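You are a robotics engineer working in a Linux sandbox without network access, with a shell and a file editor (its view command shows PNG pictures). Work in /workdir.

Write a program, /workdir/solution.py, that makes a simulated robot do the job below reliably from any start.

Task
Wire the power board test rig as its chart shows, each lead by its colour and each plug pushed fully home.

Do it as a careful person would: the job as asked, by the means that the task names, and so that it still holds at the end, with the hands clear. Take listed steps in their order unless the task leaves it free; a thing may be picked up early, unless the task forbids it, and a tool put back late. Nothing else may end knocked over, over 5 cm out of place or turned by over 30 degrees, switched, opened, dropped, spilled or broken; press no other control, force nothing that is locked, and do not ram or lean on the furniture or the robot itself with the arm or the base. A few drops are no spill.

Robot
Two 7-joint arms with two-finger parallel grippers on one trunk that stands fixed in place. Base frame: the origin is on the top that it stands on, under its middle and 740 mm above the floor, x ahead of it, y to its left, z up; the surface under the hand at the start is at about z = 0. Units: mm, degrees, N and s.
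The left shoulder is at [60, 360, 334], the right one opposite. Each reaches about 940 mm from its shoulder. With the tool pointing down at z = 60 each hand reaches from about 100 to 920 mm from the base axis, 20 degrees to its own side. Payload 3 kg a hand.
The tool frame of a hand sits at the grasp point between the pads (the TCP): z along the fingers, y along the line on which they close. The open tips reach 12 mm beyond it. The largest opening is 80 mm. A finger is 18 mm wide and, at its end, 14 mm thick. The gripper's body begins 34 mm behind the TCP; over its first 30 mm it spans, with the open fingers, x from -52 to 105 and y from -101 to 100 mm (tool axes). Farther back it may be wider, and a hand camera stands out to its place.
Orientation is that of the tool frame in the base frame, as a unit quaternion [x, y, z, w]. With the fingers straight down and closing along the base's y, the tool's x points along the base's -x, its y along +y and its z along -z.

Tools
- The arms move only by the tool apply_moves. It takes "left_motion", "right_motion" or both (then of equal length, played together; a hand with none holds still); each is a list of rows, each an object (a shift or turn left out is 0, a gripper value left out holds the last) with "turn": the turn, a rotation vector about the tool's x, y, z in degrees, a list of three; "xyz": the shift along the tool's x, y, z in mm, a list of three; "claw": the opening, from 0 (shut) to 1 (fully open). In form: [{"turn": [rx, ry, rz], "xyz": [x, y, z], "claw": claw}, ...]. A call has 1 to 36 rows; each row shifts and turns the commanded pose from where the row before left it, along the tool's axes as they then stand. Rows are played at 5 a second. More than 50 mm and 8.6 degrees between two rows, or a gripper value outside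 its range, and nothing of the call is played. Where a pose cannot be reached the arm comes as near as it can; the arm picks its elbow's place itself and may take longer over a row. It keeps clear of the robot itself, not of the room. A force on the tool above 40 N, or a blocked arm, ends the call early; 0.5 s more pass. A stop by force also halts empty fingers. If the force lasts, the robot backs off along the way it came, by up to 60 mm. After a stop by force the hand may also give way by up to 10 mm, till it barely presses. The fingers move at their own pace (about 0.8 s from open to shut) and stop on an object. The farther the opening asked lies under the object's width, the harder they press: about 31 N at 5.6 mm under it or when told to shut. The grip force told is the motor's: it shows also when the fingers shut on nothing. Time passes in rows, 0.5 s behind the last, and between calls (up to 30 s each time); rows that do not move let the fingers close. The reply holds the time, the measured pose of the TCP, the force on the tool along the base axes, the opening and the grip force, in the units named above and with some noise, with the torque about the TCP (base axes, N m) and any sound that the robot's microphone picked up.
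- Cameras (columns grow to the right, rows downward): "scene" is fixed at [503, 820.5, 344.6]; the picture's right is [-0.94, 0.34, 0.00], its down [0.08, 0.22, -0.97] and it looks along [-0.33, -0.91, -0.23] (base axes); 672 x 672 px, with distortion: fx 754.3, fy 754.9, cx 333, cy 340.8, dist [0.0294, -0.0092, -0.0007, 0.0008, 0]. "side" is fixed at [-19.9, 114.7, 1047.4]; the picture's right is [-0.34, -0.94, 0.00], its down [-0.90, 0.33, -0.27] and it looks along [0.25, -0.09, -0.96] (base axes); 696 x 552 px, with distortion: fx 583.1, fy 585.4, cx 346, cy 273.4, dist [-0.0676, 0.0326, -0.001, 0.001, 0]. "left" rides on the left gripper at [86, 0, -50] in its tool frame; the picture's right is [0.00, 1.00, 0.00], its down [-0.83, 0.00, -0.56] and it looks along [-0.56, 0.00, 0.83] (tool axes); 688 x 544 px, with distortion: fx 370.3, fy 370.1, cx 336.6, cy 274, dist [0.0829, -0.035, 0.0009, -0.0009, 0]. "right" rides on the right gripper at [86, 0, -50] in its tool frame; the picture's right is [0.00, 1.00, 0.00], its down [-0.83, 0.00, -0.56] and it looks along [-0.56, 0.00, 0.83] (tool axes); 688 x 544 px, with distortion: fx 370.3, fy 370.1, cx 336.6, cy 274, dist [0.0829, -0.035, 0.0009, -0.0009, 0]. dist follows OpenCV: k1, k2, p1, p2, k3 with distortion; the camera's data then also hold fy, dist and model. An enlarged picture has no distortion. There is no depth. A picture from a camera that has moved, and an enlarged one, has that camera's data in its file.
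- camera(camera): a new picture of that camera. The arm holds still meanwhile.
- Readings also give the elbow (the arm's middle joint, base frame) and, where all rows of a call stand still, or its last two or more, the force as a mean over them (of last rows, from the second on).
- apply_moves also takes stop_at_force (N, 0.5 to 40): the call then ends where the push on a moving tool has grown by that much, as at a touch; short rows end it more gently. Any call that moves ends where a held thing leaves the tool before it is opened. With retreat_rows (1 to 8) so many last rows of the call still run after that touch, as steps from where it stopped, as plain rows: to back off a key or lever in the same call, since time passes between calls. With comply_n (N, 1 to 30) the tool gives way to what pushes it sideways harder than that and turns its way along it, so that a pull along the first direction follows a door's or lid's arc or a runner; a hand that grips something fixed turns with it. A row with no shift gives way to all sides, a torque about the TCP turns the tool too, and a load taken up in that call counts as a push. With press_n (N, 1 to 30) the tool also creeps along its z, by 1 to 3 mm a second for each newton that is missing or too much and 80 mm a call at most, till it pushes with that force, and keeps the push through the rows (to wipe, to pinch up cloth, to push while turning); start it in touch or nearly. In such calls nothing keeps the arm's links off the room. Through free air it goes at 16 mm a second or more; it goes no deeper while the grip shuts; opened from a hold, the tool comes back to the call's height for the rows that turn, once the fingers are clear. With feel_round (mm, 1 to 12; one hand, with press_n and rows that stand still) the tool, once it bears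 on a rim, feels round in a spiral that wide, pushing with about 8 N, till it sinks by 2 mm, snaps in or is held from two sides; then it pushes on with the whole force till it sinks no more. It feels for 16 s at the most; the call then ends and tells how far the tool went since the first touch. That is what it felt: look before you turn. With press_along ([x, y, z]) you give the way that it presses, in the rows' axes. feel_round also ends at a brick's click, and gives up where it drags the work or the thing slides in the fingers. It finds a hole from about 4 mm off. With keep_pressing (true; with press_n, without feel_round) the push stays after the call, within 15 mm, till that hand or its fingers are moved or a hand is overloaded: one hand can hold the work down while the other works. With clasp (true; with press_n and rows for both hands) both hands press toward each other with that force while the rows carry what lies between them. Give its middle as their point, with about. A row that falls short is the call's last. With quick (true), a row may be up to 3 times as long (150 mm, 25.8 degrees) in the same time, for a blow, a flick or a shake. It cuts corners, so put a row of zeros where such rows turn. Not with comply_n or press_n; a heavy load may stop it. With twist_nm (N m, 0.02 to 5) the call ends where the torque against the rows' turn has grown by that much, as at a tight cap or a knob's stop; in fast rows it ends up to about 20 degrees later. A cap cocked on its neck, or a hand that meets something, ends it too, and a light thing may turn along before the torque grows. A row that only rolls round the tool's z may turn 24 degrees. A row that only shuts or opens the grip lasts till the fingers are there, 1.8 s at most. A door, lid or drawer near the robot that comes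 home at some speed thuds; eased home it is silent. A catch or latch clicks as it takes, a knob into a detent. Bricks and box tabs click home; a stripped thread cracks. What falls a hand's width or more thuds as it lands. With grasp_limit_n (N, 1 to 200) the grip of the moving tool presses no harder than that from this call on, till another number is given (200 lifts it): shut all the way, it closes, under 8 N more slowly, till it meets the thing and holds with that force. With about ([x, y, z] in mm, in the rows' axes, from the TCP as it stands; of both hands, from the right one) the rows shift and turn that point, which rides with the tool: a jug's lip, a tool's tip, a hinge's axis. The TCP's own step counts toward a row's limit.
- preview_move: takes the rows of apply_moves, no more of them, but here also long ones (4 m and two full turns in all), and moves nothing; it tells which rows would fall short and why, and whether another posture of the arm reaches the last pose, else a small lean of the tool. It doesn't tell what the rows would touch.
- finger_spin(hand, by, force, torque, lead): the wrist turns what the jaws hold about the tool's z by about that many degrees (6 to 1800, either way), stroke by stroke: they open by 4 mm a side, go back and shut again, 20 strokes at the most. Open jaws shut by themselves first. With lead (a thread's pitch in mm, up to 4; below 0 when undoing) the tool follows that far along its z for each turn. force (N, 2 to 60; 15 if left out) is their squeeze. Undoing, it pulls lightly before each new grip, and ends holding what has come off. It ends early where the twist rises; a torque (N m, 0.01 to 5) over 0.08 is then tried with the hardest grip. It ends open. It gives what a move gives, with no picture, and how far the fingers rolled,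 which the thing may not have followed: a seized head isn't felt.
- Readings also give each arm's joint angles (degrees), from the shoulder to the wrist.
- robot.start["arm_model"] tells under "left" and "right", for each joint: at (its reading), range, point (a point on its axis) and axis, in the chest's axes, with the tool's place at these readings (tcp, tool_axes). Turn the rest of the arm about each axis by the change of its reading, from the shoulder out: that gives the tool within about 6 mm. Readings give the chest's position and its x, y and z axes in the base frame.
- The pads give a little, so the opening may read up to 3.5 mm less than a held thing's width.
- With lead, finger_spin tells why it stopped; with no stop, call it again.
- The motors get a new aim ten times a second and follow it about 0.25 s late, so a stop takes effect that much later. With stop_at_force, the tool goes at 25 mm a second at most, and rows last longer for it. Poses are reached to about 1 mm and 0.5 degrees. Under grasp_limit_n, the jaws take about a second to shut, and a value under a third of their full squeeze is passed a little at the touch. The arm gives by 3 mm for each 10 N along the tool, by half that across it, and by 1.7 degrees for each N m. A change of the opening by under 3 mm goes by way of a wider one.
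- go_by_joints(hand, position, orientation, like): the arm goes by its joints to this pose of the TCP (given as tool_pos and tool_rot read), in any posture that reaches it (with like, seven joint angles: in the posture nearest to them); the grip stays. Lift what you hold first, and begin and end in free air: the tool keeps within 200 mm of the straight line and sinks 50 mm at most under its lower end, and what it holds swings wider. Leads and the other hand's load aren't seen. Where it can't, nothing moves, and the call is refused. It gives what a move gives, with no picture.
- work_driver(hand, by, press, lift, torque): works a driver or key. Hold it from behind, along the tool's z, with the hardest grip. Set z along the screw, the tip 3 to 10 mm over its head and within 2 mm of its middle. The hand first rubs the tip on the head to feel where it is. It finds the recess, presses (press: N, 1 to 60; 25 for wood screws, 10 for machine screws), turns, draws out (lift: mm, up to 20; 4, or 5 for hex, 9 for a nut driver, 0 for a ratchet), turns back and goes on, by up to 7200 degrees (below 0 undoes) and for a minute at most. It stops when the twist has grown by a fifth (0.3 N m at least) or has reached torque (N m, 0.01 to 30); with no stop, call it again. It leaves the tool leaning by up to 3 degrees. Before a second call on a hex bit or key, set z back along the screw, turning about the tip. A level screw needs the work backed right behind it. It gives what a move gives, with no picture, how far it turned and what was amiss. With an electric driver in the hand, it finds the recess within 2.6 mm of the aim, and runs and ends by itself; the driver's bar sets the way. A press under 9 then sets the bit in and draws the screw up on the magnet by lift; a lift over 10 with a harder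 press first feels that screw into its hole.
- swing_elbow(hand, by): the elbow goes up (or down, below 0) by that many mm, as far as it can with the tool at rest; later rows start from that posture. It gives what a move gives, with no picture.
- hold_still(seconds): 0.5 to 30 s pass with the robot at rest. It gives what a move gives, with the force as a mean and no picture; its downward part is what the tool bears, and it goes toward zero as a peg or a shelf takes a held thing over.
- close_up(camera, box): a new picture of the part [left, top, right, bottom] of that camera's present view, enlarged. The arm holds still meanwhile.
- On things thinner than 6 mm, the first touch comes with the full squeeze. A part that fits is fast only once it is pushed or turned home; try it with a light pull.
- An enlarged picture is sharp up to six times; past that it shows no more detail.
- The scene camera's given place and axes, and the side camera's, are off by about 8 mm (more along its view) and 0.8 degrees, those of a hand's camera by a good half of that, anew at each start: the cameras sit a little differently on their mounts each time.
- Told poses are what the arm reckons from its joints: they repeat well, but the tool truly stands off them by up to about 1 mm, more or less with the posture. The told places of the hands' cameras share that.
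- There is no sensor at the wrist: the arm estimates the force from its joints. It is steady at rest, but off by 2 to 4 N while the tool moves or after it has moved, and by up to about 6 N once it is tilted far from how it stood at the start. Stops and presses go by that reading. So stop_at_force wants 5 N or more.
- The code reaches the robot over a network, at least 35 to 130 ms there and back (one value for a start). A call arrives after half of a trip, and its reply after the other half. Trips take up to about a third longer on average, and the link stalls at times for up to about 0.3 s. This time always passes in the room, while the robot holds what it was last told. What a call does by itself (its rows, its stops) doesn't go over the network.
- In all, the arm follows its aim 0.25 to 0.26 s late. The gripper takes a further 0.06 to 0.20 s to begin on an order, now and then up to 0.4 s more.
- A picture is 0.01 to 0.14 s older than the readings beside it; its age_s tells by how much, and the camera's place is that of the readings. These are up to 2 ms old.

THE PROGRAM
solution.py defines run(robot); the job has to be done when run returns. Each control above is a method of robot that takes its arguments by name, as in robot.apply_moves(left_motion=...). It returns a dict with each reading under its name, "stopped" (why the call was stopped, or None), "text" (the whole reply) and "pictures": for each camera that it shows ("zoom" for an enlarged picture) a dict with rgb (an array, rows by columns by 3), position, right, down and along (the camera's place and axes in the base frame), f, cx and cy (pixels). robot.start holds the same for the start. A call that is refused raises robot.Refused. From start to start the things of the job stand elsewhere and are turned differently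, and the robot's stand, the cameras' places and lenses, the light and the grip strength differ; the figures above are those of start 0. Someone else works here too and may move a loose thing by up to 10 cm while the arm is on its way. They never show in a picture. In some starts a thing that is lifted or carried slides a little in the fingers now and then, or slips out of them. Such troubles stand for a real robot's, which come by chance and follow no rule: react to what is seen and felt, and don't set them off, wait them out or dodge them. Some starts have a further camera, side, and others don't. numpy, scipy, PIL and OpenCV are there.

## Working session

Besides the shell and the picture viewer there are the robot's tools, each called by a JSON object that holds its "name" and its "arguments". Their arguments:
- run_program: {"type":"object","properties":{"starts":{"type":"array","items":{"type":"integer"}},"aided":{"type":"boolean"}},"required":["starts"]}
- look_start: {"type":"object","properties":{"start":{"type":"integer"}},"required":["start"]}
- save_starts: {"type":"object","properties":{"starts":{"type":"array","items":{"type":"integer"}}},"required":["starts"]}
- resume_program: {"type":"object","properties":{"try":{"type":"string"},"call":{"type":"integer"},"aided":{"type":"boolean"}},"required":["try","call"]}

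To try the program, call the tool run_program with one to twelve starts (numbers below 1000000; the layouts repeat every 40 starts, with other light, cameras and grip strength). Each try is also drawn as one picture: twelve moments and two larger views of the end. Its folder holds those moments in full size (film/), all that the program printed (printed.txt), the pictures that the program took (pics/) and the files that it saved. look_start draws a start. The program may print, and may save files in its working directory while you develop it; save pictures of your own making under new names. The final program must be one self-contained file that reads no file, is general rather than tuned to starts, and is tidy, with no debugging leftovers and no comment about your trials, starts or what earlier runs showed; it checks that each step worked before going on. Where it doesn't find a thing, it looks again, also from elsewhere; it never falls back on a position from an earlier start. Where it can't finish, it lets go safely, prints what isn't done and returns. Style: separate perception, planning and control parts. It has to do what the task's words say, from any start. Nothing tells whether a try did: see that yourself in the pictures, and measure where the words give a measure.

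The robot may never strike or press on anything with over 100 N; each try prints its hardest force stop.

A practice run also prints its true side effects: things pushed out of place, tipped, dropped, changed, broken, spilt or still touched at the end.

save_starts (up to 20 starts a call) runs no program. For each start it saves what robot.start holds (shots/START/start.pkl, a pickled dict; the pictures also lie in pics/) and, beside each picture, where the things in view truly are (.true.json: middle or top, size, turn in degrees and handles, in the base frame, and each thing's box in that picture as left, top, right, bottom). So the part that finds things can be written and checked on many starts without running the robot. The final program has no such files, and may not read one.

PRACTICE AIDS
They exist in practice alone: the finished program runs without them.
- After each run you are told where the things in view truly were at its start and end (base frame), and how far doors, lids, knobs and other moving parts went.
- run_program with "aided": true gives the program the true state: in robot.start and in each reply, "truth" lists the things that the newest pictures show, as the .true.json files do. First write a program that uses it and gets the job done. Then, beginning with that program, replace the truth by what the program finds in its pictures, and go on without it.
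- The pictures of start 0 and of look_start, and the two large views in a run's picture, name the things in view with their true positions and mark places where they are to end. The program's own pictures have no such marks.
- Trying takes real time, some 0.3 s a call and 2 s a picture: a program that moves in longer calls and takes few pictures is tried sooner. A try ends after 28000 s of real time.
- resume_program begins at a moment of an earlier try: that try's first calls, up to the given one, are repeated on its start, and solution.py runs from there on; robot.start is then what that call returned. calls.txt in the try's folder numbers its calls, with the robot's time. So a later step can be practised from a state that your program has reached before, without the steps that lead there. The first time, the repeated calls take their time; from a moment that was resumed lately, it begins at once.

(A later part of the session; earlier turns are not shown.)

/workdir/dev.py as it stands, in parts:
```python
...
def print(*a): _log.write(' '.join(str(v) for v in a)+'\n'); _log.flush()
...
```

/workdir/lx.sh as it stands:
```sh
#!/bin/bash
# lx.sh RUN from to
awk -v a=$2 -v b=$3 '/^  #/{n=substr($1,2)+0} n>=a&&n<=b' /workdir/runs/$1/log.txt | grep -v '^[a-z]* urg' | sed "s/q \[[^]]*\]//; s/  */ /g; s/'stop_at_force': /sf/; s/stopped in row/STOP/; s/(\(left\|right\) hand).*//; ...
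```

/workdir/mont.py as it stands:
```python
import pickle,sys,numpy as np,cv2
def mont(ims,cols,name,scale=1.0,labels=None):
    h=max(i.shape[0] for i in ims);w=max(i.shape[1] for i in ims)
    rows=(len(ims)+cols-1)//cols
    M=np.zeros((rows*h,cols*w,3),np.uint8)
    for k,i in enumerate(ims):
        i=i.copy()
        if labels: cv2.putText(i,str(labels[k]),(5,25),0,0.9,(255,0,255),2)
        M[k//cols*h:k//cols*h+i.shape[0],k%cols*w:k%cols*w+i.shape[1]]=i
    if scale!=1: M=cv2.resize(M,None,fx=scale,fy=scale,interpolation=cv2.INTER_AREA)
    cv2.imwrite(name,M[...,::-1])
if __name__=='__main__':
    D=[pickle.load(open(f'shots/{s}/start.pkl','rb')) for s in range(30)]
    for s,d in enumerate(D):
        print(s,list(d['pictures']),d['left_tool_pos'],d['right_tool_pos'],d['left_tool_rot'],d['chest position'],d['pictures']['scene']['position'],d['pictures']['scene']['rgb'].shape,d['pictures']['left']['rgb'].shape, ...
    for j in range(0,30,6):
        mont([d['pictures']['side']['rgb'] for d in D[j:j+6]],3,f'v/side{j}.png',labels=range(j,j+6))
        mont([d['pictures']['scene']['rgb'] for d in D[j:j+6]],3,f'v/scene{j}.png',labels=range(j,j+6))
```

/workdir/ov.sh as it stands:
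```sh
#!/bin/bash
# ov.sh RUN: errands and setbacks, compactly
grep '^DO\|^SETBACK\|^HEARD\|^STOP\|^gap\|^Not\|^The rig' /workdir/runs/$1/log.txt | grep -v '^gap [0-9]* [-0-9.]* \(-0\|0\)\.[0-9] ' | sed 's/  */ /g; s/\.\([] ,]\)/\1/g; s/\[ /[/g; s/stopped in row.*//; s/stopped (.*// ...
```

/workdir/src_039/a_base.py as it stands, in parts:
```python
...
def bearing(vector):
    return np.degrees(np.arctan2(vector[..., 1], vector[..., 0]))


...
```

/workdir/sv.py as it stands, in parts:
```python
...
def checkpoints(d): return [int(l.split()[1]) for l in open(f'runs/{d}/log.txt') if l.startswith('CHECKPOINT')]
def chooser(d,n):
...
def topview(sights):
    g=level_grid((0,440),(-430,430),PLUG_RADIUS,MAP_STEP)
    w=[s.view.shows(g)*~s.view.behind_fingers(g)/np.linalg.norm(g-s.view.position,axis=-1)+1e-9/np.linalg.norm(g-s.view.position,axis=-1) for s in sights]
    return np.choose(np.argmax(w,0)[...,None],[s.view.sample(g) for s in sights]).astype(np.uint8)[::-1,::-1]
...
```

```bash
cd /workdir; ./lx.sh 039_start4 120 160; echo; ./lx.sh 039_start10 128 150; echo;  ./lx.sh 039_start10 180 200
```

```text
 #120 hold_ r 0 [490.2, -330.3, 539.7] F [1.4, -0.6, 1.4] w 19.6
 #121 camera left
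 #122 go_by l 0 [245.4, 150.2, 289.7] F [-0.9, -2.8, -1.4] w 19.6
 #123 hold_ r 0 [490.1, -330.2, 539.7] F [1.7, -0.6, 1.7] w 19.6
 #124 camera left
 #125 go_by l 0 [490.2, 330.7, 540.2] F [-0.6, -1.1, -0.7] w 19.6
DO 125 green plug left m 0.88/0.69 plug [241. 67.] s 7 at [ 237. 45. 13. -100. 0.] to [ 238. -169. 71. -180. -10.]
 #126 l 1 [489.9, 330.2, 540.0] F [-0.1, -0.8, -1.1] w 16.7
 #127 go_by l 0 [409.9, 90.9, 436.3] F [-0.6, 0.6, -0.5] w 16.7
 #128 go_by l 0 [316.5, 30.8, 224.9] F [-0.6, 0.2, -0.6] w 16.7
 #129 hold_ r 0 [490.1, -330.3, 539.7] F [0.1, -0.2, -0.2] w 19.6
 #130 camera left
 #131 l 3 [237.1, 45.4, 225.1] F [0.1, 0.0, -1.6] w 16.7
 #132 l 9 {sf18.0} [237.1, 44.9, 98.7] F [-0.6, 0.0, 0.9] w 16.7
 #133 hold_ r 0 [490.1, -330.2, 539.7] F [1.1, -0.8, 0.5] w 19.6
 #134 camera left
fit [241.7 62.9 5.5] [27.5 96.2 0. ] 0.84 (array([-1.2, -0.8, -0.5]), 5.1, 90)
 #135 l 10 {sf14} [235.1, 42.0, 29.7] F [-0.2, -0.3, 0.9] w 16.7
 #136 l 6 {sf14} [235.5, 40.7, 14.2] F [0.0, 0.7, -1.7] w 16.7
 #137 l 2 {'grasp_limit_n': 200.0} [235.5, 40.7, 14.2] F [-0.5, 1.1, -0.7] w 10.6
 #138 l 5 {sf18.0} [235.9, 41.4, 63.8] F [-0.3, -1.6, -1.6] w 10.6
 #139 l 7 {sf18.0} [212.2, -22.6, 67.0] F [0.0, 1.2, -1.8] w 10.6
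 #140 l 9 {sf18.0} [218.2, -87.6, 67.6] F [3.7, 6.8, -1.3] w 10.6 STOP 9 
 #141 l 5 {sf18.0} [209.6, -24.8, 67.7] F [-1.0, -0.9, -1.4] w 10.6
 #142 l 5 {sf18.0} [235.6, 40.5, 64.0] F [-0.7, -0.9, 0.1] w 10.6
 #143 l 12 {sf6} [235.4, 40.6, 18.7] F [-0.9, -0.8, -0.7] w 10.6
SETBACK 143 plug_in>carry the left hand was STOP 9 
 #144 l 1 [235.2, 40.5, 18.8] F [0.2, -1.5, -0.9] w 19.6
 #145 l 27 {sf9.0} [236.9, 42.6, 190.9] F [0.9, 2.0, -4.4] w 20.0 STOP 16 
 #146 l 14 {sf9.0} [236.9, 40.1, 27.2] F [-0.6, 0.4, 0.7] w 19.6
 #147 l 4 {sf9.0} [192.0, 40.6, 27.7] F [1.2, -0.3, -1.6] w 19.6
 #148 l 27 {sf9.0} [192.9, 40.8, 159.9] F [3.7, 1.8, -4.1] w 20.3 STOP 13 
 #149 l 3 {sf9.0} [191.7, 39.7, 130.3] F [-0.8, -0.4, -0.1] w 19.6
 #150 l 6 {sf9.0} [261.8, 39.6, 130.3] F [-1.1, -0.8, -1.4] w 19.6
 #151 l 18 {sf9.0} [261.7, 41.1, 339.5] F [-0.4, 0.4, -2.0] w 19.6
CHECKPOINT 151 [1, 5] t 303.7 cpu 12
 #152 go_by l 0 [245.4, -76.0, 340.4] F [-1.1, -0.6, -1.2] w 19.6
 #153 go_by l 0 [245.5, -180.2, 289.5] F [-1.8, -1.0, -0.1] w 19.6
 #154 hold_ r 0 [490.1, -330.2, 539.7] F [0.5, -0.3, 0.1] w 19.6
 #155 camera left
 #156 go_by l 0 [245.9, 150.0, 289.6] F [-1.4, -3.1, -0.4] w 19.6
 #157 hold_ r 0 [490.1, -330.4, 539.7] F [0.3, -0.3, 1.4] w 19.6
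 #158 camera left
 #159 go_by l 0 [489.9, 330.2, 540.1] F [-0.2, -1.3, -1.1] w 19.6
DO 159 blue drag left m 0.38/0.38 plug [ 196. -327.] s None at [ 179. -175. 12. 100. 0.] to [204. -32. 18. 100. 0.]
 #160 l 1 [489.9, 330.2, 540.0] F [0.4, 0.0, -1.3] w 16.6

 #128 go_by r 0 [429.1, -112.1, 445.2] F [-0.4, -2.3, -1.2] w 16.4
 #129 go_by r 0 [345.3, -43.2, 225.2] F [1.0, -1.2, 0.3] w 16.4
 #130 hold_ r 0 [345.3, -43.3, 225.3] F [1.0, -1.1, 1.1] w 16.4
 #131 camera right
 #132 r 3 [265.1, -43.9, 225.2] F [0.0, 0.1, 0.4] w 16.4
 #133 r 9 {sf18.0} [264.1, -43.1, 99.6] F [-0.6, -2.9, 0.1] w 16.4
 #134 hold_ r 0 [264.0, -43.1, 99.7] F [-0.3, -3.1, 0.3] w 16.4
 #135 camera right
fit [266.4 -24.7 5.5] [ 4.3 99.9 0. ] 0.84 (array([ 1.1, -0.7, -0.5]), 3.6, 90)
 #136 r 10 {sf14} [265.5, -46.0, 32.3] F [2.1, -0.9, 1.2] w 16.4
 #137 r 6 {sf14} [265.8, -44.7, 14.5] F [0.6, -1.3, 1.6] w 16.4
 #138 r 2 {'grasp_limit_n': 200.0} [265.8, -44.8, 14.4] F [1.2, -0.9, 1.4] w 10.5
 #139 r 6 {sf18.0} [265.0, -44.9, 64.3] F [0.0, -1.2, -0.2] w 10.5
 #140 r 6 {sf18.0} [266.9, -96.6, 66.6] F [0.9, 0.2, 0.8] w 10.5
 #141 r 7 {sf18.0} [265.9, -166.2, 69.4] F [1.0, 1.0, -1.4] w 10.5
 #142 r 6 {sf18.0} [278.4, -189.1, 69.7] F [2.8, 9.4, -4.0] w 10.5 STOP 4 
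 #143 r 2 {sf18.0} [265.7, -169.0, 70.4] F [1.1, -1.3, -0.6] w 10.5
 #144 r 5 {sf18.0} [265.7, -97.0, 66.7] F [1.6, 0.3, 1.1] w 10.5
 #145 r 4 {sf18.0} [266.6, -44.2, 65.1] F [0.5, -1.8, 0.1] w 10.5
 #146 r 12 {sf6} [265.9, -44.8, 18.5] F [1.2, -1.4, 1.4] w 10.5
SETBACK 146 plug_in>carry the right hand was STOP 4 
 #147 r 1 [265.8, -44.8, 18.5] F [1.1, -1.7, 0.7] w 19.6
 #148 r 27 {sf9.0} [266.6, -45.8, 339.1] F [1.5, -0.8, 0.3] w 19.6
CHECKPOINT 148 [1, 5] t 279.7 cpu 12
 #149 go_by r 0 [272.0, 60.3, 340.5] F [1.7, 0.1, 0.3] w 19.6
 #150 go_by r 0 [296.1, 150.4, 289.3] F [1.3, -0.1, 2.8] w 19.6

 #180 r 1 [490.5, -330.0, 540.3] F [0.7, -2.6, -0.1] w 16.4
 #181 go_by r 0 [459.1, -87.5, 431.1] F [-1.1, -0.2, 0.9] w 16.4
 #182 go_by r 0 [345.4, 40.2, 225.3] F [-0.1, 0.6, 2.4] w 16.4
 #183 hold_ r 0 [345.3, 40.2, 224.9] F [-0.1, 1.4, 1.6] w 16.4
 #184 camera right
 #185 r 3 [265.9, 26.7, 225.6] F [0.5, -1.0, -2.0] w 16.4
 #186 r 9 {sf18.0} [265.7, 26.5, 99.2] F [-0.8, 0.4, -1.1] w 16.4
 #187 hold_ r 0 [265.7, 26.4, 99.3] F [-0.7, 0.0, -1.3] w 16.4
 #188 camera right
fit [265.1 43.1 5.5] [-11.6 99.3 0. ] 0.87 (array([ 0.9, -0.8, -0.5]), 4.6, 90)
 #189 r 10 {sf14} [268.1, 22.1, 32.6] F [1.5, -0.6, 0.3] w 16.4
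 #190 r 7 {sf14} [267.1, 22.7, 14.9] F [0.4, -3.3, 0.1] w 16.4
 #191 r 2 {'grasp_limit_n': 200.0} [267.1, 22.7, 14.8] F [1.3, -3.6, -0.7] w 10.5
 #192 r 5 {sf18.0} [267.1, 22.2, 64.3] F [2.3, -1.4, 0.3] w 10.5
 #193 r 8 {sf18.0} [266.0, -49.1, 66.4] F [2.4, -2.4, -0.8] w 10.5
 #194 r 10 {sf18.0} [265.4, -147.1, 69.2] F [-0.5, -1.0, -1.1] w 10.5
 #195 r 8 {sf18.0} [281.2, -187.0, 71.5] F [1.4, 9.1, -1.9] w 10.5 STOP 6 
 #196 r 3 {sf18.0} [265.5, -149.2, 70.9] F [-0.1, -0.4, -1.9] w 10.5
 #197 r 7 {sf18.0} [266.1, -49.0, 67.1] F [1.5, -1.9, 0.7] w 10.5
 #198 r 5 {sf18.0} [267.2, 22.3, 65.2] F [2.2, -0.3, 0.3] w 10.5
 #199 r 12 {sf6} [266.5, 22.5, 18.7] F [0.8, -0.9, 0.9] w 10.5
SETBACK 199 plug_in>carry the right hand was STOP 6 
 #200 r 1 [266.5, 22.5, 18.8] F [1.0, -0.8, 1.4] w 19.6
```

```bash
cd /workdir; grep '^green urg' runs/039_start4/log.txt | cut -c1-170; python3 sv.py 039_start4 308 351 459 617
```

```text
green urg 1.74 [([241.0, 67.0], 80), ([200.0, -254.0], -100)] plug left m 0.88/0.69 plug [241.  67.] s 7 at [ 237.   45.   13. -100.    0.] to [ 238. -169.   71. -180.  -
green urg 0.79 [([246.0, 68.0], 70), ([226.0, -245.0], -90)] rake left m 0.35/0.35 plug [246.  68.] s None at [264.  55.  13. 180.   0.] to [241.  55.  13. 180.   0.]
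green urg 0.75 [([228.0, 69.0], 80), ([225.0, -246.0], -90)] drag right m 0.49/0.49 plug [228.  69.] s None at [224.  53.  14.  45. -15.] to [169. 148.  20.  45. -15.]
green urg 0.64 [([174.0, 167.0], 70), ([208.0, -133.0], -69)] plug right m 0.50/0.35 plug [174. 167.] s 7 at [ 167.  147.   15. -110.  -10.] to [ 240. -169.   72. -180.  
green urg 3.00 [([248.0, -105.0], 20)] drag left m -0.14/-0.14 plug [ 248. -105.] s None at [ 235. -110.   12.  200.    0.] to [ 254. -218.   18.  200.    0.]
green urg 3.00 [([273.0, 12.0], 80)] None
green urg 3.00 [([273.0, 12.0], 80)] None
green urg 3.00 [([275.0, 14.0], 80)] None
green urg 3.00 [([275.0, 12.0], 80)] None
green urg 3.00 [([275.0, 12.0], 80)] None
green urg -1.00 [([271.0, -1.0], 90)] rake left m -0.77/-0.77 plug [271.  -1.] s None at [272. -15.  16. 180.  20.] to [231. -15.  16. 180.  20.]
green urg 0.91 [([270.0, 1.0], 90), ([274.0, -61.0], -90)] rake left m -0.58/-0.58 plug [270.   1.] s None at [275. -13.  15. 180.  10.] to [230. -13.  15. 180.  10.]
green urg -1.00 [([271.0, -1.0], 90)] rake right m -1.15/-1.15 plug [271.  -1.] s None at [272. -15.  16. 180.  20.] to [231. -15.  16. 180.  20.]
green urg -1.00 [([270.0, -1.0], 90)] rake right m -1.14/-1.14 plug [270.  -1.] s None at [275. -15.  15. 180.  10.] to [230. -15.  15. 180.  10.]
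green urg -1.00 [([266.0, 5.0], 100)] rake right m -1.12/-1.12 plug [266.   5.] s None at [275.  -9.  15. 180.  10.] to [238.  -9.  15. 180.  10.]
green urg -1.00 [([270.0, 5.0], 90)] rake left m -1.25/-1.25 plug [270.   5.] s None at [275.  -9.  15. 180.  10.] to [230.  -9.  15. 180.  10.]
green urg -1.00 [([258.0, 12.0], 90)] None
green urg -1.00 [([258.0, 9.0], 90)] rake right m -0.83/-0.83 plug [258.   9.] s None at [270.  -5.  16. 180.  20.] to [247.  -5.  16. 180.  20.]
green urg -1.00 [([276.0, 15.0], 80)] None
green urg -1.00 [([276.0, 15.0], 80)] None
green urg -1.00 [([275.0, 12.0], 80)] None
green urg -1.00 [([275.0, 12.0], 80)] None
green urg -1.00 [([275.0, 16.0], 80)] None
green urg -1.00 [([275.0, 16.0], 80)] None
308 yellow (173,-167,-100 comfort 1.00 hind 0.86) tether 232
    P None
    N plug right m 0.50/0.27 plug [174. 167.] s 7 at [ 167.  147.   15. -110.  -10.] to [ 240. -169.   72. -180.  -20.]
351 yellow (160,-177,-130 comfort 1.00 hind 1.28) tether 232
    P plug left m -0.33/0.74 plug [ 160. -178.] s 4 at [ 175. -161.   13.   50.    0.] to [238. -55.  71. 180. -10.]
    N drag left m 0.39/0.39 plug [ 160. -178.] s None at [ 169. -167.   12.   50.    0.] to [209. -98.  18.  50.   0.]
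459 green (272,12,80 comfort -0.60 hind 1.15) tether 228
    P None
    N plug left m 0.69/0.74 plug [ 201. -219.] s 8 at [ 205. -196.   13.   80.    0.] to [ 238. -240.   71.  180.  -10.]
617 green (275,12,80 comfort -0.60 hind 1.58) tether 228
    P None
    N unplug left m -0.10/0.00 plug [ 308. -169.] s 7 at [ 308. -169.   70.  180.   -6.] to [179. -90.  50. 180.  -6.]
```

View /workdir/v/a.png

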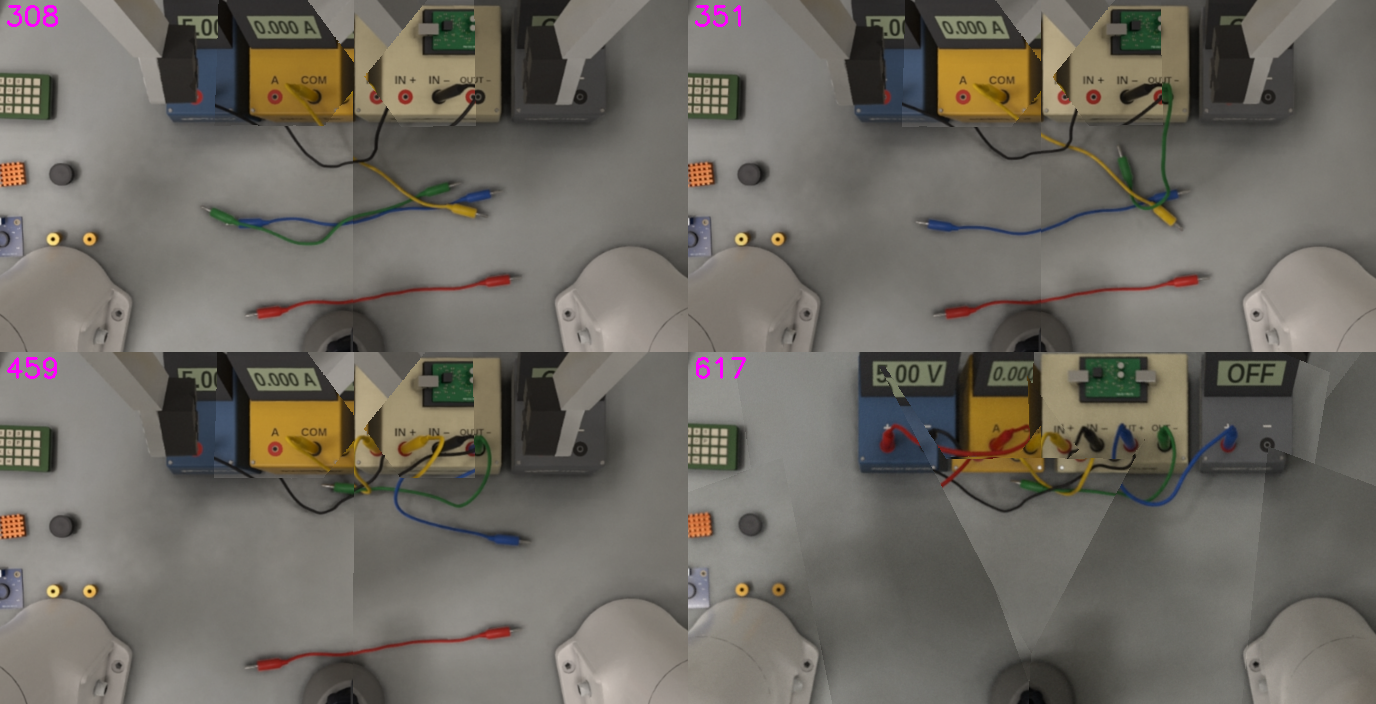

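```bash
cd /workdir; ./lx.sh 039_start4 644 668; for r in 039_start10 039_start26; do n=$(grep '^DO.*unplug' runs/$r/log.txt | head -1 | cut -d' ' -f2); echo $r; ./lx.sh $r $n $((n+18)); done; grep -l '^DO.*unplug' runs/03[5-9]*/log.txt; ./lx.sh 039_start4 364 370
```

```text
 #644 go_by r 0 [490.3, -330.1, 540.1] F [2.0, -0.9, -0.5] w 19.8
DO 644 green unplug left m -0.10/0.00 plug [ 308. -169.] s 7 at [ 308. -169. 70. 180. -6.] to [179. -90. 50. 180. -6.]
 #645 l 1 [490.1, 330.1, 540.3] F [-1.0, -0.6, -1.0] w 19.6
 #646 go_by l 0 [278.6, -168.8, 225.2] F [-1.0, -0.4, -0.4] w 19.6
 #647 l 24 {sf18.0} [307.6, -169.6, 69.8] F [-1.2, -0.7, -0.1] w 19.6
 #648 l 2 {'grasp_limit_n': 200.0} [308.0, -169.4, 70.5] F [-1.7, -0.5, -1.0] w 10.6
 #649 l 10 [307.8, -169.1, 110.3] F [-0.5, -0.3, -1.4] w 10.6 pop
HEARD 649 pop
 #650 l 18 {sf18.0} [225.2, -152.6, 106.7] F [9.0, -4.3, -2.2] w 10.6 STOP 12 
 #651 l 12 {sf6} [227.5, -154.3, 65.2] F [4.7, -2.3, 0.2] w 10.6 STOP 11 
 #652 l 1 [229.3, -155.4, 67.3] F [2.0, -1.6, -2.2] w 14.6
 #653 l 23 {sf9.0} [230.5, -155.2, 121.8] F [5.3, -3.8, -4.4] w 14.8 STOP 6 
 #654 l 8 {sf9.0} [234.5, -156.5, 50.3] F [3.1, -1.2, 1.2] w 14.8 STOP 7 
 #655 l 8 {sf9.0} [230.7, -157.9, 54.2] F [3.8, -1.9, 2.6] w 14.9 STOP 2 
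 #656 l 3 {sf9.0} [236.2, -159.7, 42.7] F [5.0, -1.4, 2.3] w 16.2 STOP 3 
 #657 l 4 {sf9.0} [233.4, -161.3, 47.0] F [6.1, -1.3, 2.1] w 16.7 STOP 2 
 #658 l 25 {sf9.0} [234.7, -161.0, 126.9] F [4.0, -2.2, -2.9] w 18.7 STOP 8 
 #659 l 3 {sf9.0} [230.6, -160.6, 97.6] F [-0.7, -0.3, 0.1] w 18.7
 #660 l 6 {sf9.0} [300.4, -160.2, 97.3] F [-1.3, 0.0, -0.5] w 19.6
 #661 l 21 {sf9.0} [298.7, -159.9, 339.5] F [-0.8, 0.1, -1.6] w 19.6
 #662 go_by l 0 [489.8, 329.3, 539.8] F [0.1, -0.9, -0.8] w 19.6
 #663 go_by r 0 [439.3, -31.0, 390.0] F [0.9, -1.3, -0.4] w 19.8
 #664 go_by r 0 [158.0, 149.9, 258.6] F [1.5, -1.1, 0.3] w 19.8
 #665 hold_ r 0 [158.3, 150.2, 258.7] F [1.5, -1.5, 0.2] w 19.8
 #666 camera right
 #667 close_up right
gap 667 182.0 -0.4 0.94 [49.0]
 #668 go_by r 0 [157.9, 137.6, 259.1] F [1.2, -1.4, -0.5] w 19.8
039_start10
 #686 go_by l 0 [490.7, 330.2, 540.2] F [-1.2, 0.1, -2.3] w 20.3
DO 686 blue unplug left m -0.10/0.00 plug [ 358. -181.] s 6 at [ 358. -181. 70. 180. -6.] to [229. 90. 50. 180. -6.]
 #687 l 1 [490.4, 329.9, 540.0] F [-0.2, 0.9, -2.8] w 20.3
 #688 go_by l 0 [183.1, -162.6, 314.9] F [-0.4, 1.1, -0.6] w 20.3
 #689 go_by l 0 [328.1, -181.3, 224.7] F [0.7, -0.1, -1.3] w 20.3
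 #690 l 24 {sf18.0} [358.1, -180.3, 70.1] F [-2.5, -0.1, -1.6] w 19.9
 #691 l 2 {'grasp_limit_n': 200.0} [358.2, -180.3, 70.1] F [-0.9, 0.5, -1.0] w 10.8
 #692 l 11 [357.9, -181.4, 110.5] F [-0.8, 1.5, -3.9] w 10.5 pop
HEARD 692 pop
 #693 l 36 {sf18.0} [228.0, 90.3, 89.4] F [0.8, -1.7, -2.0] w 10.5
 #694 l 8 {sf6} [227.4, 90.0, 50.1] F [1.2, -0.2, -0.5] w 10.5
 #695 l 1 [227.4, 90.1, 50.1] F [0.9, -0.4, -1.0] w 19.6
 #696 l 25 {sf9.0} [227.1, 90.1, 339.0] F [1.7, 0.3, -3.3] w 19.6
 #697 go_by l 0 [490.2, 330.2, 539.7] F [1.4, -0.9, -1.7] w 19.6
 #698 go_by r 0 [207.2, 132.6, 258.5] F [1.2, -0.8, -0.3] w 19.6
 #699 hold_ r 0 [207.6, 132.6, 259.3] F [0.9, -0.4, 0.6] w 19.6
 #700 camera right
 #701 close_up right
gap 701 132.0 -0.6 0.95 [49.0]
 #702 go_by r 0 [208.5, 88.3, 259.4] F [1.9, -0.4, -0.6] w 19.6
 #703 hold_ r 0 [208.3, 88.5, 259.2] F [1.2, -1.0, -0.1] w 19.6
 #704 camera right
039_start26
 #512 go_by r 0 [489.9, -329.8, 539.6] F [0.0, -0.6, -0.1] w 19.4
DO 512 blue unplug left m -0.10/0.00 plug [ 357. -191.] s 8 at [ 357. -191. 70. 180. -6.] to [228. 90. 50. 180. -6.]
 #513 l 1 [489.8, 330.0, 540.1] F [-0.2, -1.7, -1.4] w 19.4
 #514 go_by l 0 [523.3, 99.8, 299.8] F [0.4, 0.5, -2.3] w 19.4
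 #515 go_by l 0 [326.5, -191.0, 225.3] F [-1.0, -0.7, -2.7] w 19.4
 #516 l 24 {sf18.0} [357.0, -190.7, 70.5] F [-2.7, -1.5, -3.5] w 19.4
 #517 l 2 {'grasp_limit_n': 200.0} [357.0, -190.6, 70.5] F [-2.6, -1.0, -4.1] w 10.8
 #518 l 10 [357.4, -190.6, 110.3] F [0.7, -0.4, -2.9] w 10.8 pop
HEARD 518 pop
 #519 l 36 {sf18.0} [230.6, 71.3, 90.7] F [-0.4, -1.2, -1.9] w 10.8
 #520 l 2 {sf18.0} [226.9, 90.6, 88.8] F [-0.3, -3.5, -2.0] w 10.8
 #521 l 8 {sf6} [227.0, 90.6, 51.1] F [0.0, -2.3, -2.0] w 10.8
 #522 l 1 [227.0, 90.7, 51.1] F [0.1, -1.6, -1.7] w 19.8
 #523 l 25 {sf9.0} [226.5, 90.2, 339.9] F [-0.2, -0.8, -2.2] w 19.8
 #524 go_by l 0 [489.9, 329.9, 540.5] F [-1.3, -2.7, -3.1] w 19.8
 #525 go_by r 0 [434.4, -23.9, 423.3] F [0.3, -2.2, 0.5] w 19.4
 #526 go_by r 0 [205.8, 149.9, 258.9] F [0.7, -1.0, 0.8] w 19.4
 #527 hold_ r 0 [206.0, 149.9, 258.8] F [0.7, -1.2, 0.7] w 19.4
 #528 camera right
 #529 close_up right
gap 529 232.0 -0.2 0.94 [49.0]
 #530 go_by r 0 [206.0, 149.9, 258.8] F [0.7, -1.1, 0.6] w 19.4
runs/038_start10/log.txt
runs/038_start19/log.txt
runs/038_start20/log.txt
runs/038_start4/log.txt
runs/039_start10/log.txt
runs/039_start26/log.txt
runs/039_start4/log.txt
 #364 l 9 {sf18.0} [169.7, -167.7, 97.7] F [-0.7, -0.5, -1.3] w 17.3
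 #365 hold_ r 0 [489.5, -330.1, 540.2] F [1.2, -0.6, -0.1] w 19.6
 #366 camera left
rod [ 170.1 -167.7 5.5] -130 [ 0.8 -0.6 0. ] 0.69
 #367 l 10 {sf14} [170.3, -168.2, 29.1] F [-0.8, -0.4, -0.7] w 17.3
 #368 l 6 {sf14} [169.8, -168.4, 23.0] F [0.0, -0.7, -0.4] w 17.3 STOP 6 
SETBACK 368 drag>take_hold the fingers came down on something
 #369 l 1 [169.6, -167.1, 23.0] F [-0.6, -0.7, 1.7] w 20.2
 #370 l 27 {sf9.0} [169.1, -167.0, 339.1] F [-0.8, -1.0, -1.4] w 20.3
CHECKPOINT 370 [1, 3, 5, 7] t 807.7 cpu 33
```

```bash
cd /workdir; ./ov.sh 039_start10 110 | grep -v 'look_from'; echo; ./ov.sh 039_start26 110 | grep -v look_from
```

```text
43 black plug left 0.72 [301 -304] s 5 at [301 -281 13 90 0] to [288 -143 71 180 -10]
85 black plug right 0.97 [303 147] s 1 at [299 125 13 -100 0] to [288 88 71 -180 -10]
126 green plug right 0.73 [265 -22] s 7 at [265 -43 15 -90 -10] to [290 -219 72 -180 -20]
  ! 146 plug_in>carry the right hand was 
156 green drag left 0.64 [258 -344] at [255 -280 12 90 0] to [295 -211 18 90 0]
179 green plug right 0.75 [262 47] s 7 at [266 27 15 -80 -10] to [290 -219 72 -180 -20]
  ! 199 plug_in>carry the right hand was 
209 green drag left 0.87 [268 48] at [268 34 12 90 0] to [262 4 18 90 0]
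231 green plug left 0.70 [259 19] s 7 at [259 -2 15 -90 -10] to [290 -219 72 -180 -20]
  ! 240 plug_in>pick_up>roomy_grasp the left hand has too little room there
250 green rake left 0.74 [311 -295] at [327 -282 13 180 0] to [296 -282 13 180 0]
273 green plug left 0.48 [280 -301] s 7 at [280 -279 13 90 0] to [288 -219 71 180 -10]
315 green plug left 0.87 [262 -2] s 9 at [270 -23 13 -70 0] to [288 -334 71 180 -10]
360 yellow plug left 0.95 [240 -210] s 4 at [240 -188 13 90 0] to [288 -105 71 180 -10]
401 yellow plug right 0.95 [239 102] s 3 at [250 82 13 -60 0] to [288 -34 71 -180 -10]
443 red plug right 0.86 [179 101] s 0 at [182 80 15 -80 -10] to [290 133 72 -180 -20]
484 red plug left 0.84 [187 -38] s 2 at [201 -21 13 50 0] to [288 10 71 180 -10]
527 blue drag left 0.58 [208 -320] at [194 -209 14 90 15] to [219 -67 20 90 15]
549 blue drag left 0.66 [99 105] at [154 64 12 355 0] to [229 91 18 355 0]
STOP 562 
  ! 562 drag>take_hold>make_sure_of_hold the fingers stand 25.5 mm apart, which is not what they should hold
574 blue drag left 0.61 [88 73] at [111 69 15 170 -45] to [191 69 21 170 -45]
596 blue plug right 0.88 [167 80] s 6 at [187 73 15 -20 -10] to [290 -181 72 -180 -20]
639 blue drag left 0.74 [130 -238] at [196 -232 14 0 15] to [210 -154 20 0 15]
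HEARD 654 thud
686 blue unplug left -0.10 [358 -181] s 6 at [358 -181 70 180 -6] to [229 90 50 180 -6]
HEARD 692 pop
gap 722 -143.0 1.0 1.00 [50.0]
gap 726 -182.0 None 0.98 []
741 blue plug left 0.70 [246 60] s 6 at [235 79 13 120 0] to [288 -181 71 180 -10]
785 blue rake right 0.37 [275 -59] at [293 -73 13 180 0] to [242 -73 13 180 0]
807 blue plug left 0.92 [226 -65] s 8 at [230 -87 13 -80 0] to [288 -290 71 180 -10]
The rig is wired as its chart shows.

43 black plug left 0.96 [295 -165] s 5 at [295 -142 13 90 0] to [287 -43 71 180 -10]
84 black plug right 0.97 [289 271] s 1 at [289 249 13 -90 0] to [287 188 71 -180 -10]
126 green drag left 0.75 [210 -305] at [225 -220 12 70 0] to [286 -169 18 70 0]
148 green plug right 0.93 [274 66] s 7 at [278 44 13 -80 0] to [287 -119 71 -180 -10]
190 green plug left 0.95 [275 -300] s 9 at [271 -278 13 100 0] to [287 -235 71 180 -10]
232 yellow plug right 0.61 [236 180] s 3 at [232 158 13 -100 0] to [287 66 71 -180 -10]
273 yellow plug left 0.94 [206 -119] s 4 at [218 -100 13 60 0] to [287 -5 71 180 -10]
314 blue plug left 0.80 [189 -219] s 8 at [185 -195 15 100 10] to [289 -191 79 180 -10]
gap 360 -190.0 1.6 0.92 [51.0]
387 blue drag left 0.81 [288 -170] at [299 -166 14 -160 15] to [215 -95 20 -160 15]
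  ! 399 drag>take_hold>make_sure_of_hold the fingers stand 0.0 mm apart, which is not what they should hold
408 red plug right 0.92 [120 217] s 0 at [124 194 15 -80 10] to [289 232 79 -180 -10]
449 red plug left 0.91 [194 57] s 2 at [209 74 13 50 0] to [287 110 71 180 -10]
512 blue unplug left -0.10 [357 -191] s 8 at [357 -191 70 180 -6] to [228 90 50 180 -6]
HEARD 518 pop
gap 562 -190.0 None 0.93 []
574 blue plug left 0.71 [237 95] s 6 at [217 102 15 160 -10] to [289 -81 72 180 -20]
  ! 599 plug_in>stand_upright>touch_wall the pin did not meet the instrument's front
610 blue plug left 0.73 [255 71] s 8 at [234 79 13 160 0] to [287 -191 71 180 -10]
  ! 620 plug_in>pick_up>take_hold the fingers came down on something
650 blue drag right 0.90 [199 113] at [251 136 12 150 0] to [246 166 18 150 0]
672 blue plug right 0.71 [227 126] s 6 at [209 137 15 150 -10] to [289 -81 72 180 -20]
715 blue plug left 0.92 [279 -4] s 8 at [301 0 13 10 0] to [287 -191 71 180 -10]
The rig is wired as its chart shows.
```

```bash
cd /workdir; cat > sv2.py <<'E'
"sv2.py RUN:CP ... : top views only"
from sv import *
from mont import mont
ims=[];names=[]
for a in sys.argv[1:]:
    d,n=a.split(':'); n=max(c for c in checkpoints(d) if c<=int(n)); ch,s=chooser(d,n); ims.append(topview(s)); names.append(f'{d} {n}')
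    print(d,n,{c:[(p.front[:2].round().tolist(),int(bearing(p.direction))) for p in P] for c,P in ch.loose.items()})
mont(ims,2,'v/a.png',labels=names)
E
python3 sv2.py 039_start10:639 039_start10:686 039_start26:387 039_start26:408 039_start26:512 039_start26:610; ./lx.sh 039_start10 646 660; ./lx.sh 039_start26 392 401; grep '^blue urg' runs/039_start26/log.txt | cut -c1-150 | sed -n 2,8p
```

```text
039_start10 632 {'blue': [([130.0, -238.0], 180)]}
039_start10 654 {'blue': [([330.0, -92.0], 59)]}
039_start26 380 {'red': [([124.0, 218.0], 90), ([141.0, -104.0], -90)], 'blue': [([288.0, -170.0], -160)]}
039_start26 401 {'red': [([120.0, 217.0], 100), ([141.0, -104.0], -90)], 'blue': [([335.0, -154.0], 20)]}
039_start26 486 {'blue': [([338.0, -155.0], 20)]}
039_start26 601 {'blue': [([195.0, 114.0], 170), ([255.0, 71.0], -19)]}
 #646 l 9 {sf18.0} [196.0, -233.1, 98.6] F [0.2, -0.5, -1.2] w 17.5
 #647 hold_ r 0 [490.2, -329.8, 540.1] F [0.9, 0.9, -0.9] w 19.6
 #648 camera left
rod [ 192.5 -230.5 9.7] 0 [0. 2. 7.5] 0.77
 #649 l 10 {sf14} [193.2, -230.3, 32.2] F [0.2, 0.5, -0.1] w 17.5
 #650 l 7 {sf14} [193.6, -230.6, 14.3] F [0.3, 0.7, -0.7] w 17.5
 #651 l 2 {'grasp_limit_n': 200.0} [193.8, -230.6, 14.3] F [1.3, -0.3, 0.9] w 2.1
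 #652 l 12 {sf12} [207.5, -152.0, 19.1] F [-0.6, -0.8, -1.2] w 2.1
 #653 l 1 [207.6, -151.9, 19.0] F [-0.5, -1.0, -1.0] w 20.3
 #654 l 27 {sf9.0} [208.1, -150.0, 340.7] F [1.0, -0.3, -2.2] w 20.3 thud
HEARD 654 thud
CHECKPOINT 654 [0, 1, 2, 3, 4, 5, 6, 7, 9] t 1362.4 cpu 53
 #655 go_by l 0 [239.9, -162.0, 334.0] F [0.9, -1.3, -1.4] w 20.3
 #656 go_by l 0 [268.9, -171.6, 316.3] F [0.1, -1.6, -2.7] w 20.3
 #657 go_by l 0 [295.4, -180.1, 289.6] F [-0.1, -1.4, -1.7] w 20.3
 #658 hold_ r 0 [490.2, -329.8, 540.1] F [2.0, -0.6, 0.4] w 19.6
 #659 camera left
 #660 go_by l 0 [332.5, -6.1, 300.7] F [1.8, -1.6, -2.7] w 20.3
 #392 camera left
 #393 l 3 [299.2, -166.6, 225.5] F [-0.4, -0.4, -1.2] w 16.9
 #394 l 9 {sf18.0} [299.7, -167.1, 99.1] F [-0.1, -1.1, 0.3] w 16.9
 #395 hold_ r 0 [490.2, -330.1, 540.0] F [-0.4, -1.3, 0.5] w 19.4
 #396 camera left
rod [ 302.6 -168.2 33. ] -168 [ 1. -2.8 27.5] 0.56
 #397 l 8 {sf14} [301.8, -167.9, 53.8] F [-1.0, -1.4, 0.2] w 16.9
 #398 l 6 {sf14} [302.2, -168.7, 37.6] F [-1.2, -0.4, 0.0] w 16.9
 #399 l 2 {'grasp_limit_n': 200.0} [302.1, -168.7, 37.8] F [-1.0, -1.7, 0.4] w 0.0
SETBACK 399 drag>take_hold>make_sure_of_hold the fingers stand 0.0 mm apart, which is not what they should hold
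 #400 l 1 [302.1, -168.7, 37.9] F [-0.9, -1.0, 1.1] w 20.2
 #401 l 26 {sf9.0} [302.1, -168.2, 339.2] F [-0.9, -1.7, -2.2] w 20.2
CHECKPOINT 401 [1, 3, 4, 5, 7, 8, 9] t 816.8 cpu 27
blue urg 3.00 [([288.0, -170.0], -160)] drag left m 0.81/0.81 plug [ 288. -170.] s None at [ 299. -166.   14. -160.   15.] to [ 215.  -95.   20. -160.
blue urg 3.00 [([335.0, -154.0], 20)] drag left m 0.16/0.16 plug [ 335. -154.] s None at [ 317. -160.   15.   20.  -30.] to [ 265. -141.   21.   20.  
blue urg 3.00 [([338.0, -155.0], 20)] drag left m -0.11/-0.11 plug [ 338. -155.] s None at [ 320. -162.   15.   20.  -30.] to [ 268. -143.   21.   20.
blue urg 3.00 [([338.0, -155.0], 20)] drag left m -0.18/-0.18 plug [ 338. -155.] s None at [ 320. -162.   15.   20.  -30.] to [ 268. -143.   21.   20.
blue urg 1.83 [([237.0, 95.0], -19), ([264.0, 60.0], -30)] plug left m 0.71/0.38 plug [237.  95.] s 6 at [217. 102.  15. 160. -10.] to [289. -81.  72.
blue urg 1.75 [([195.0, 114.0], 170), ([255.0, 71.0], -19)] plug left m 0.73/0.66 plug [255.  71.] s 8 at [234.  79.  13. 160.   0.] to [ 287. -191.  
blue urg 1.76 [([198.0, 113.0], 170), ([255.0, 70.0], -19)] plug right m 0.27/0.66 plug [255.  70.] s 8 at [236.  77.  15. 160. -10.] to [ 289. -191. 
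```

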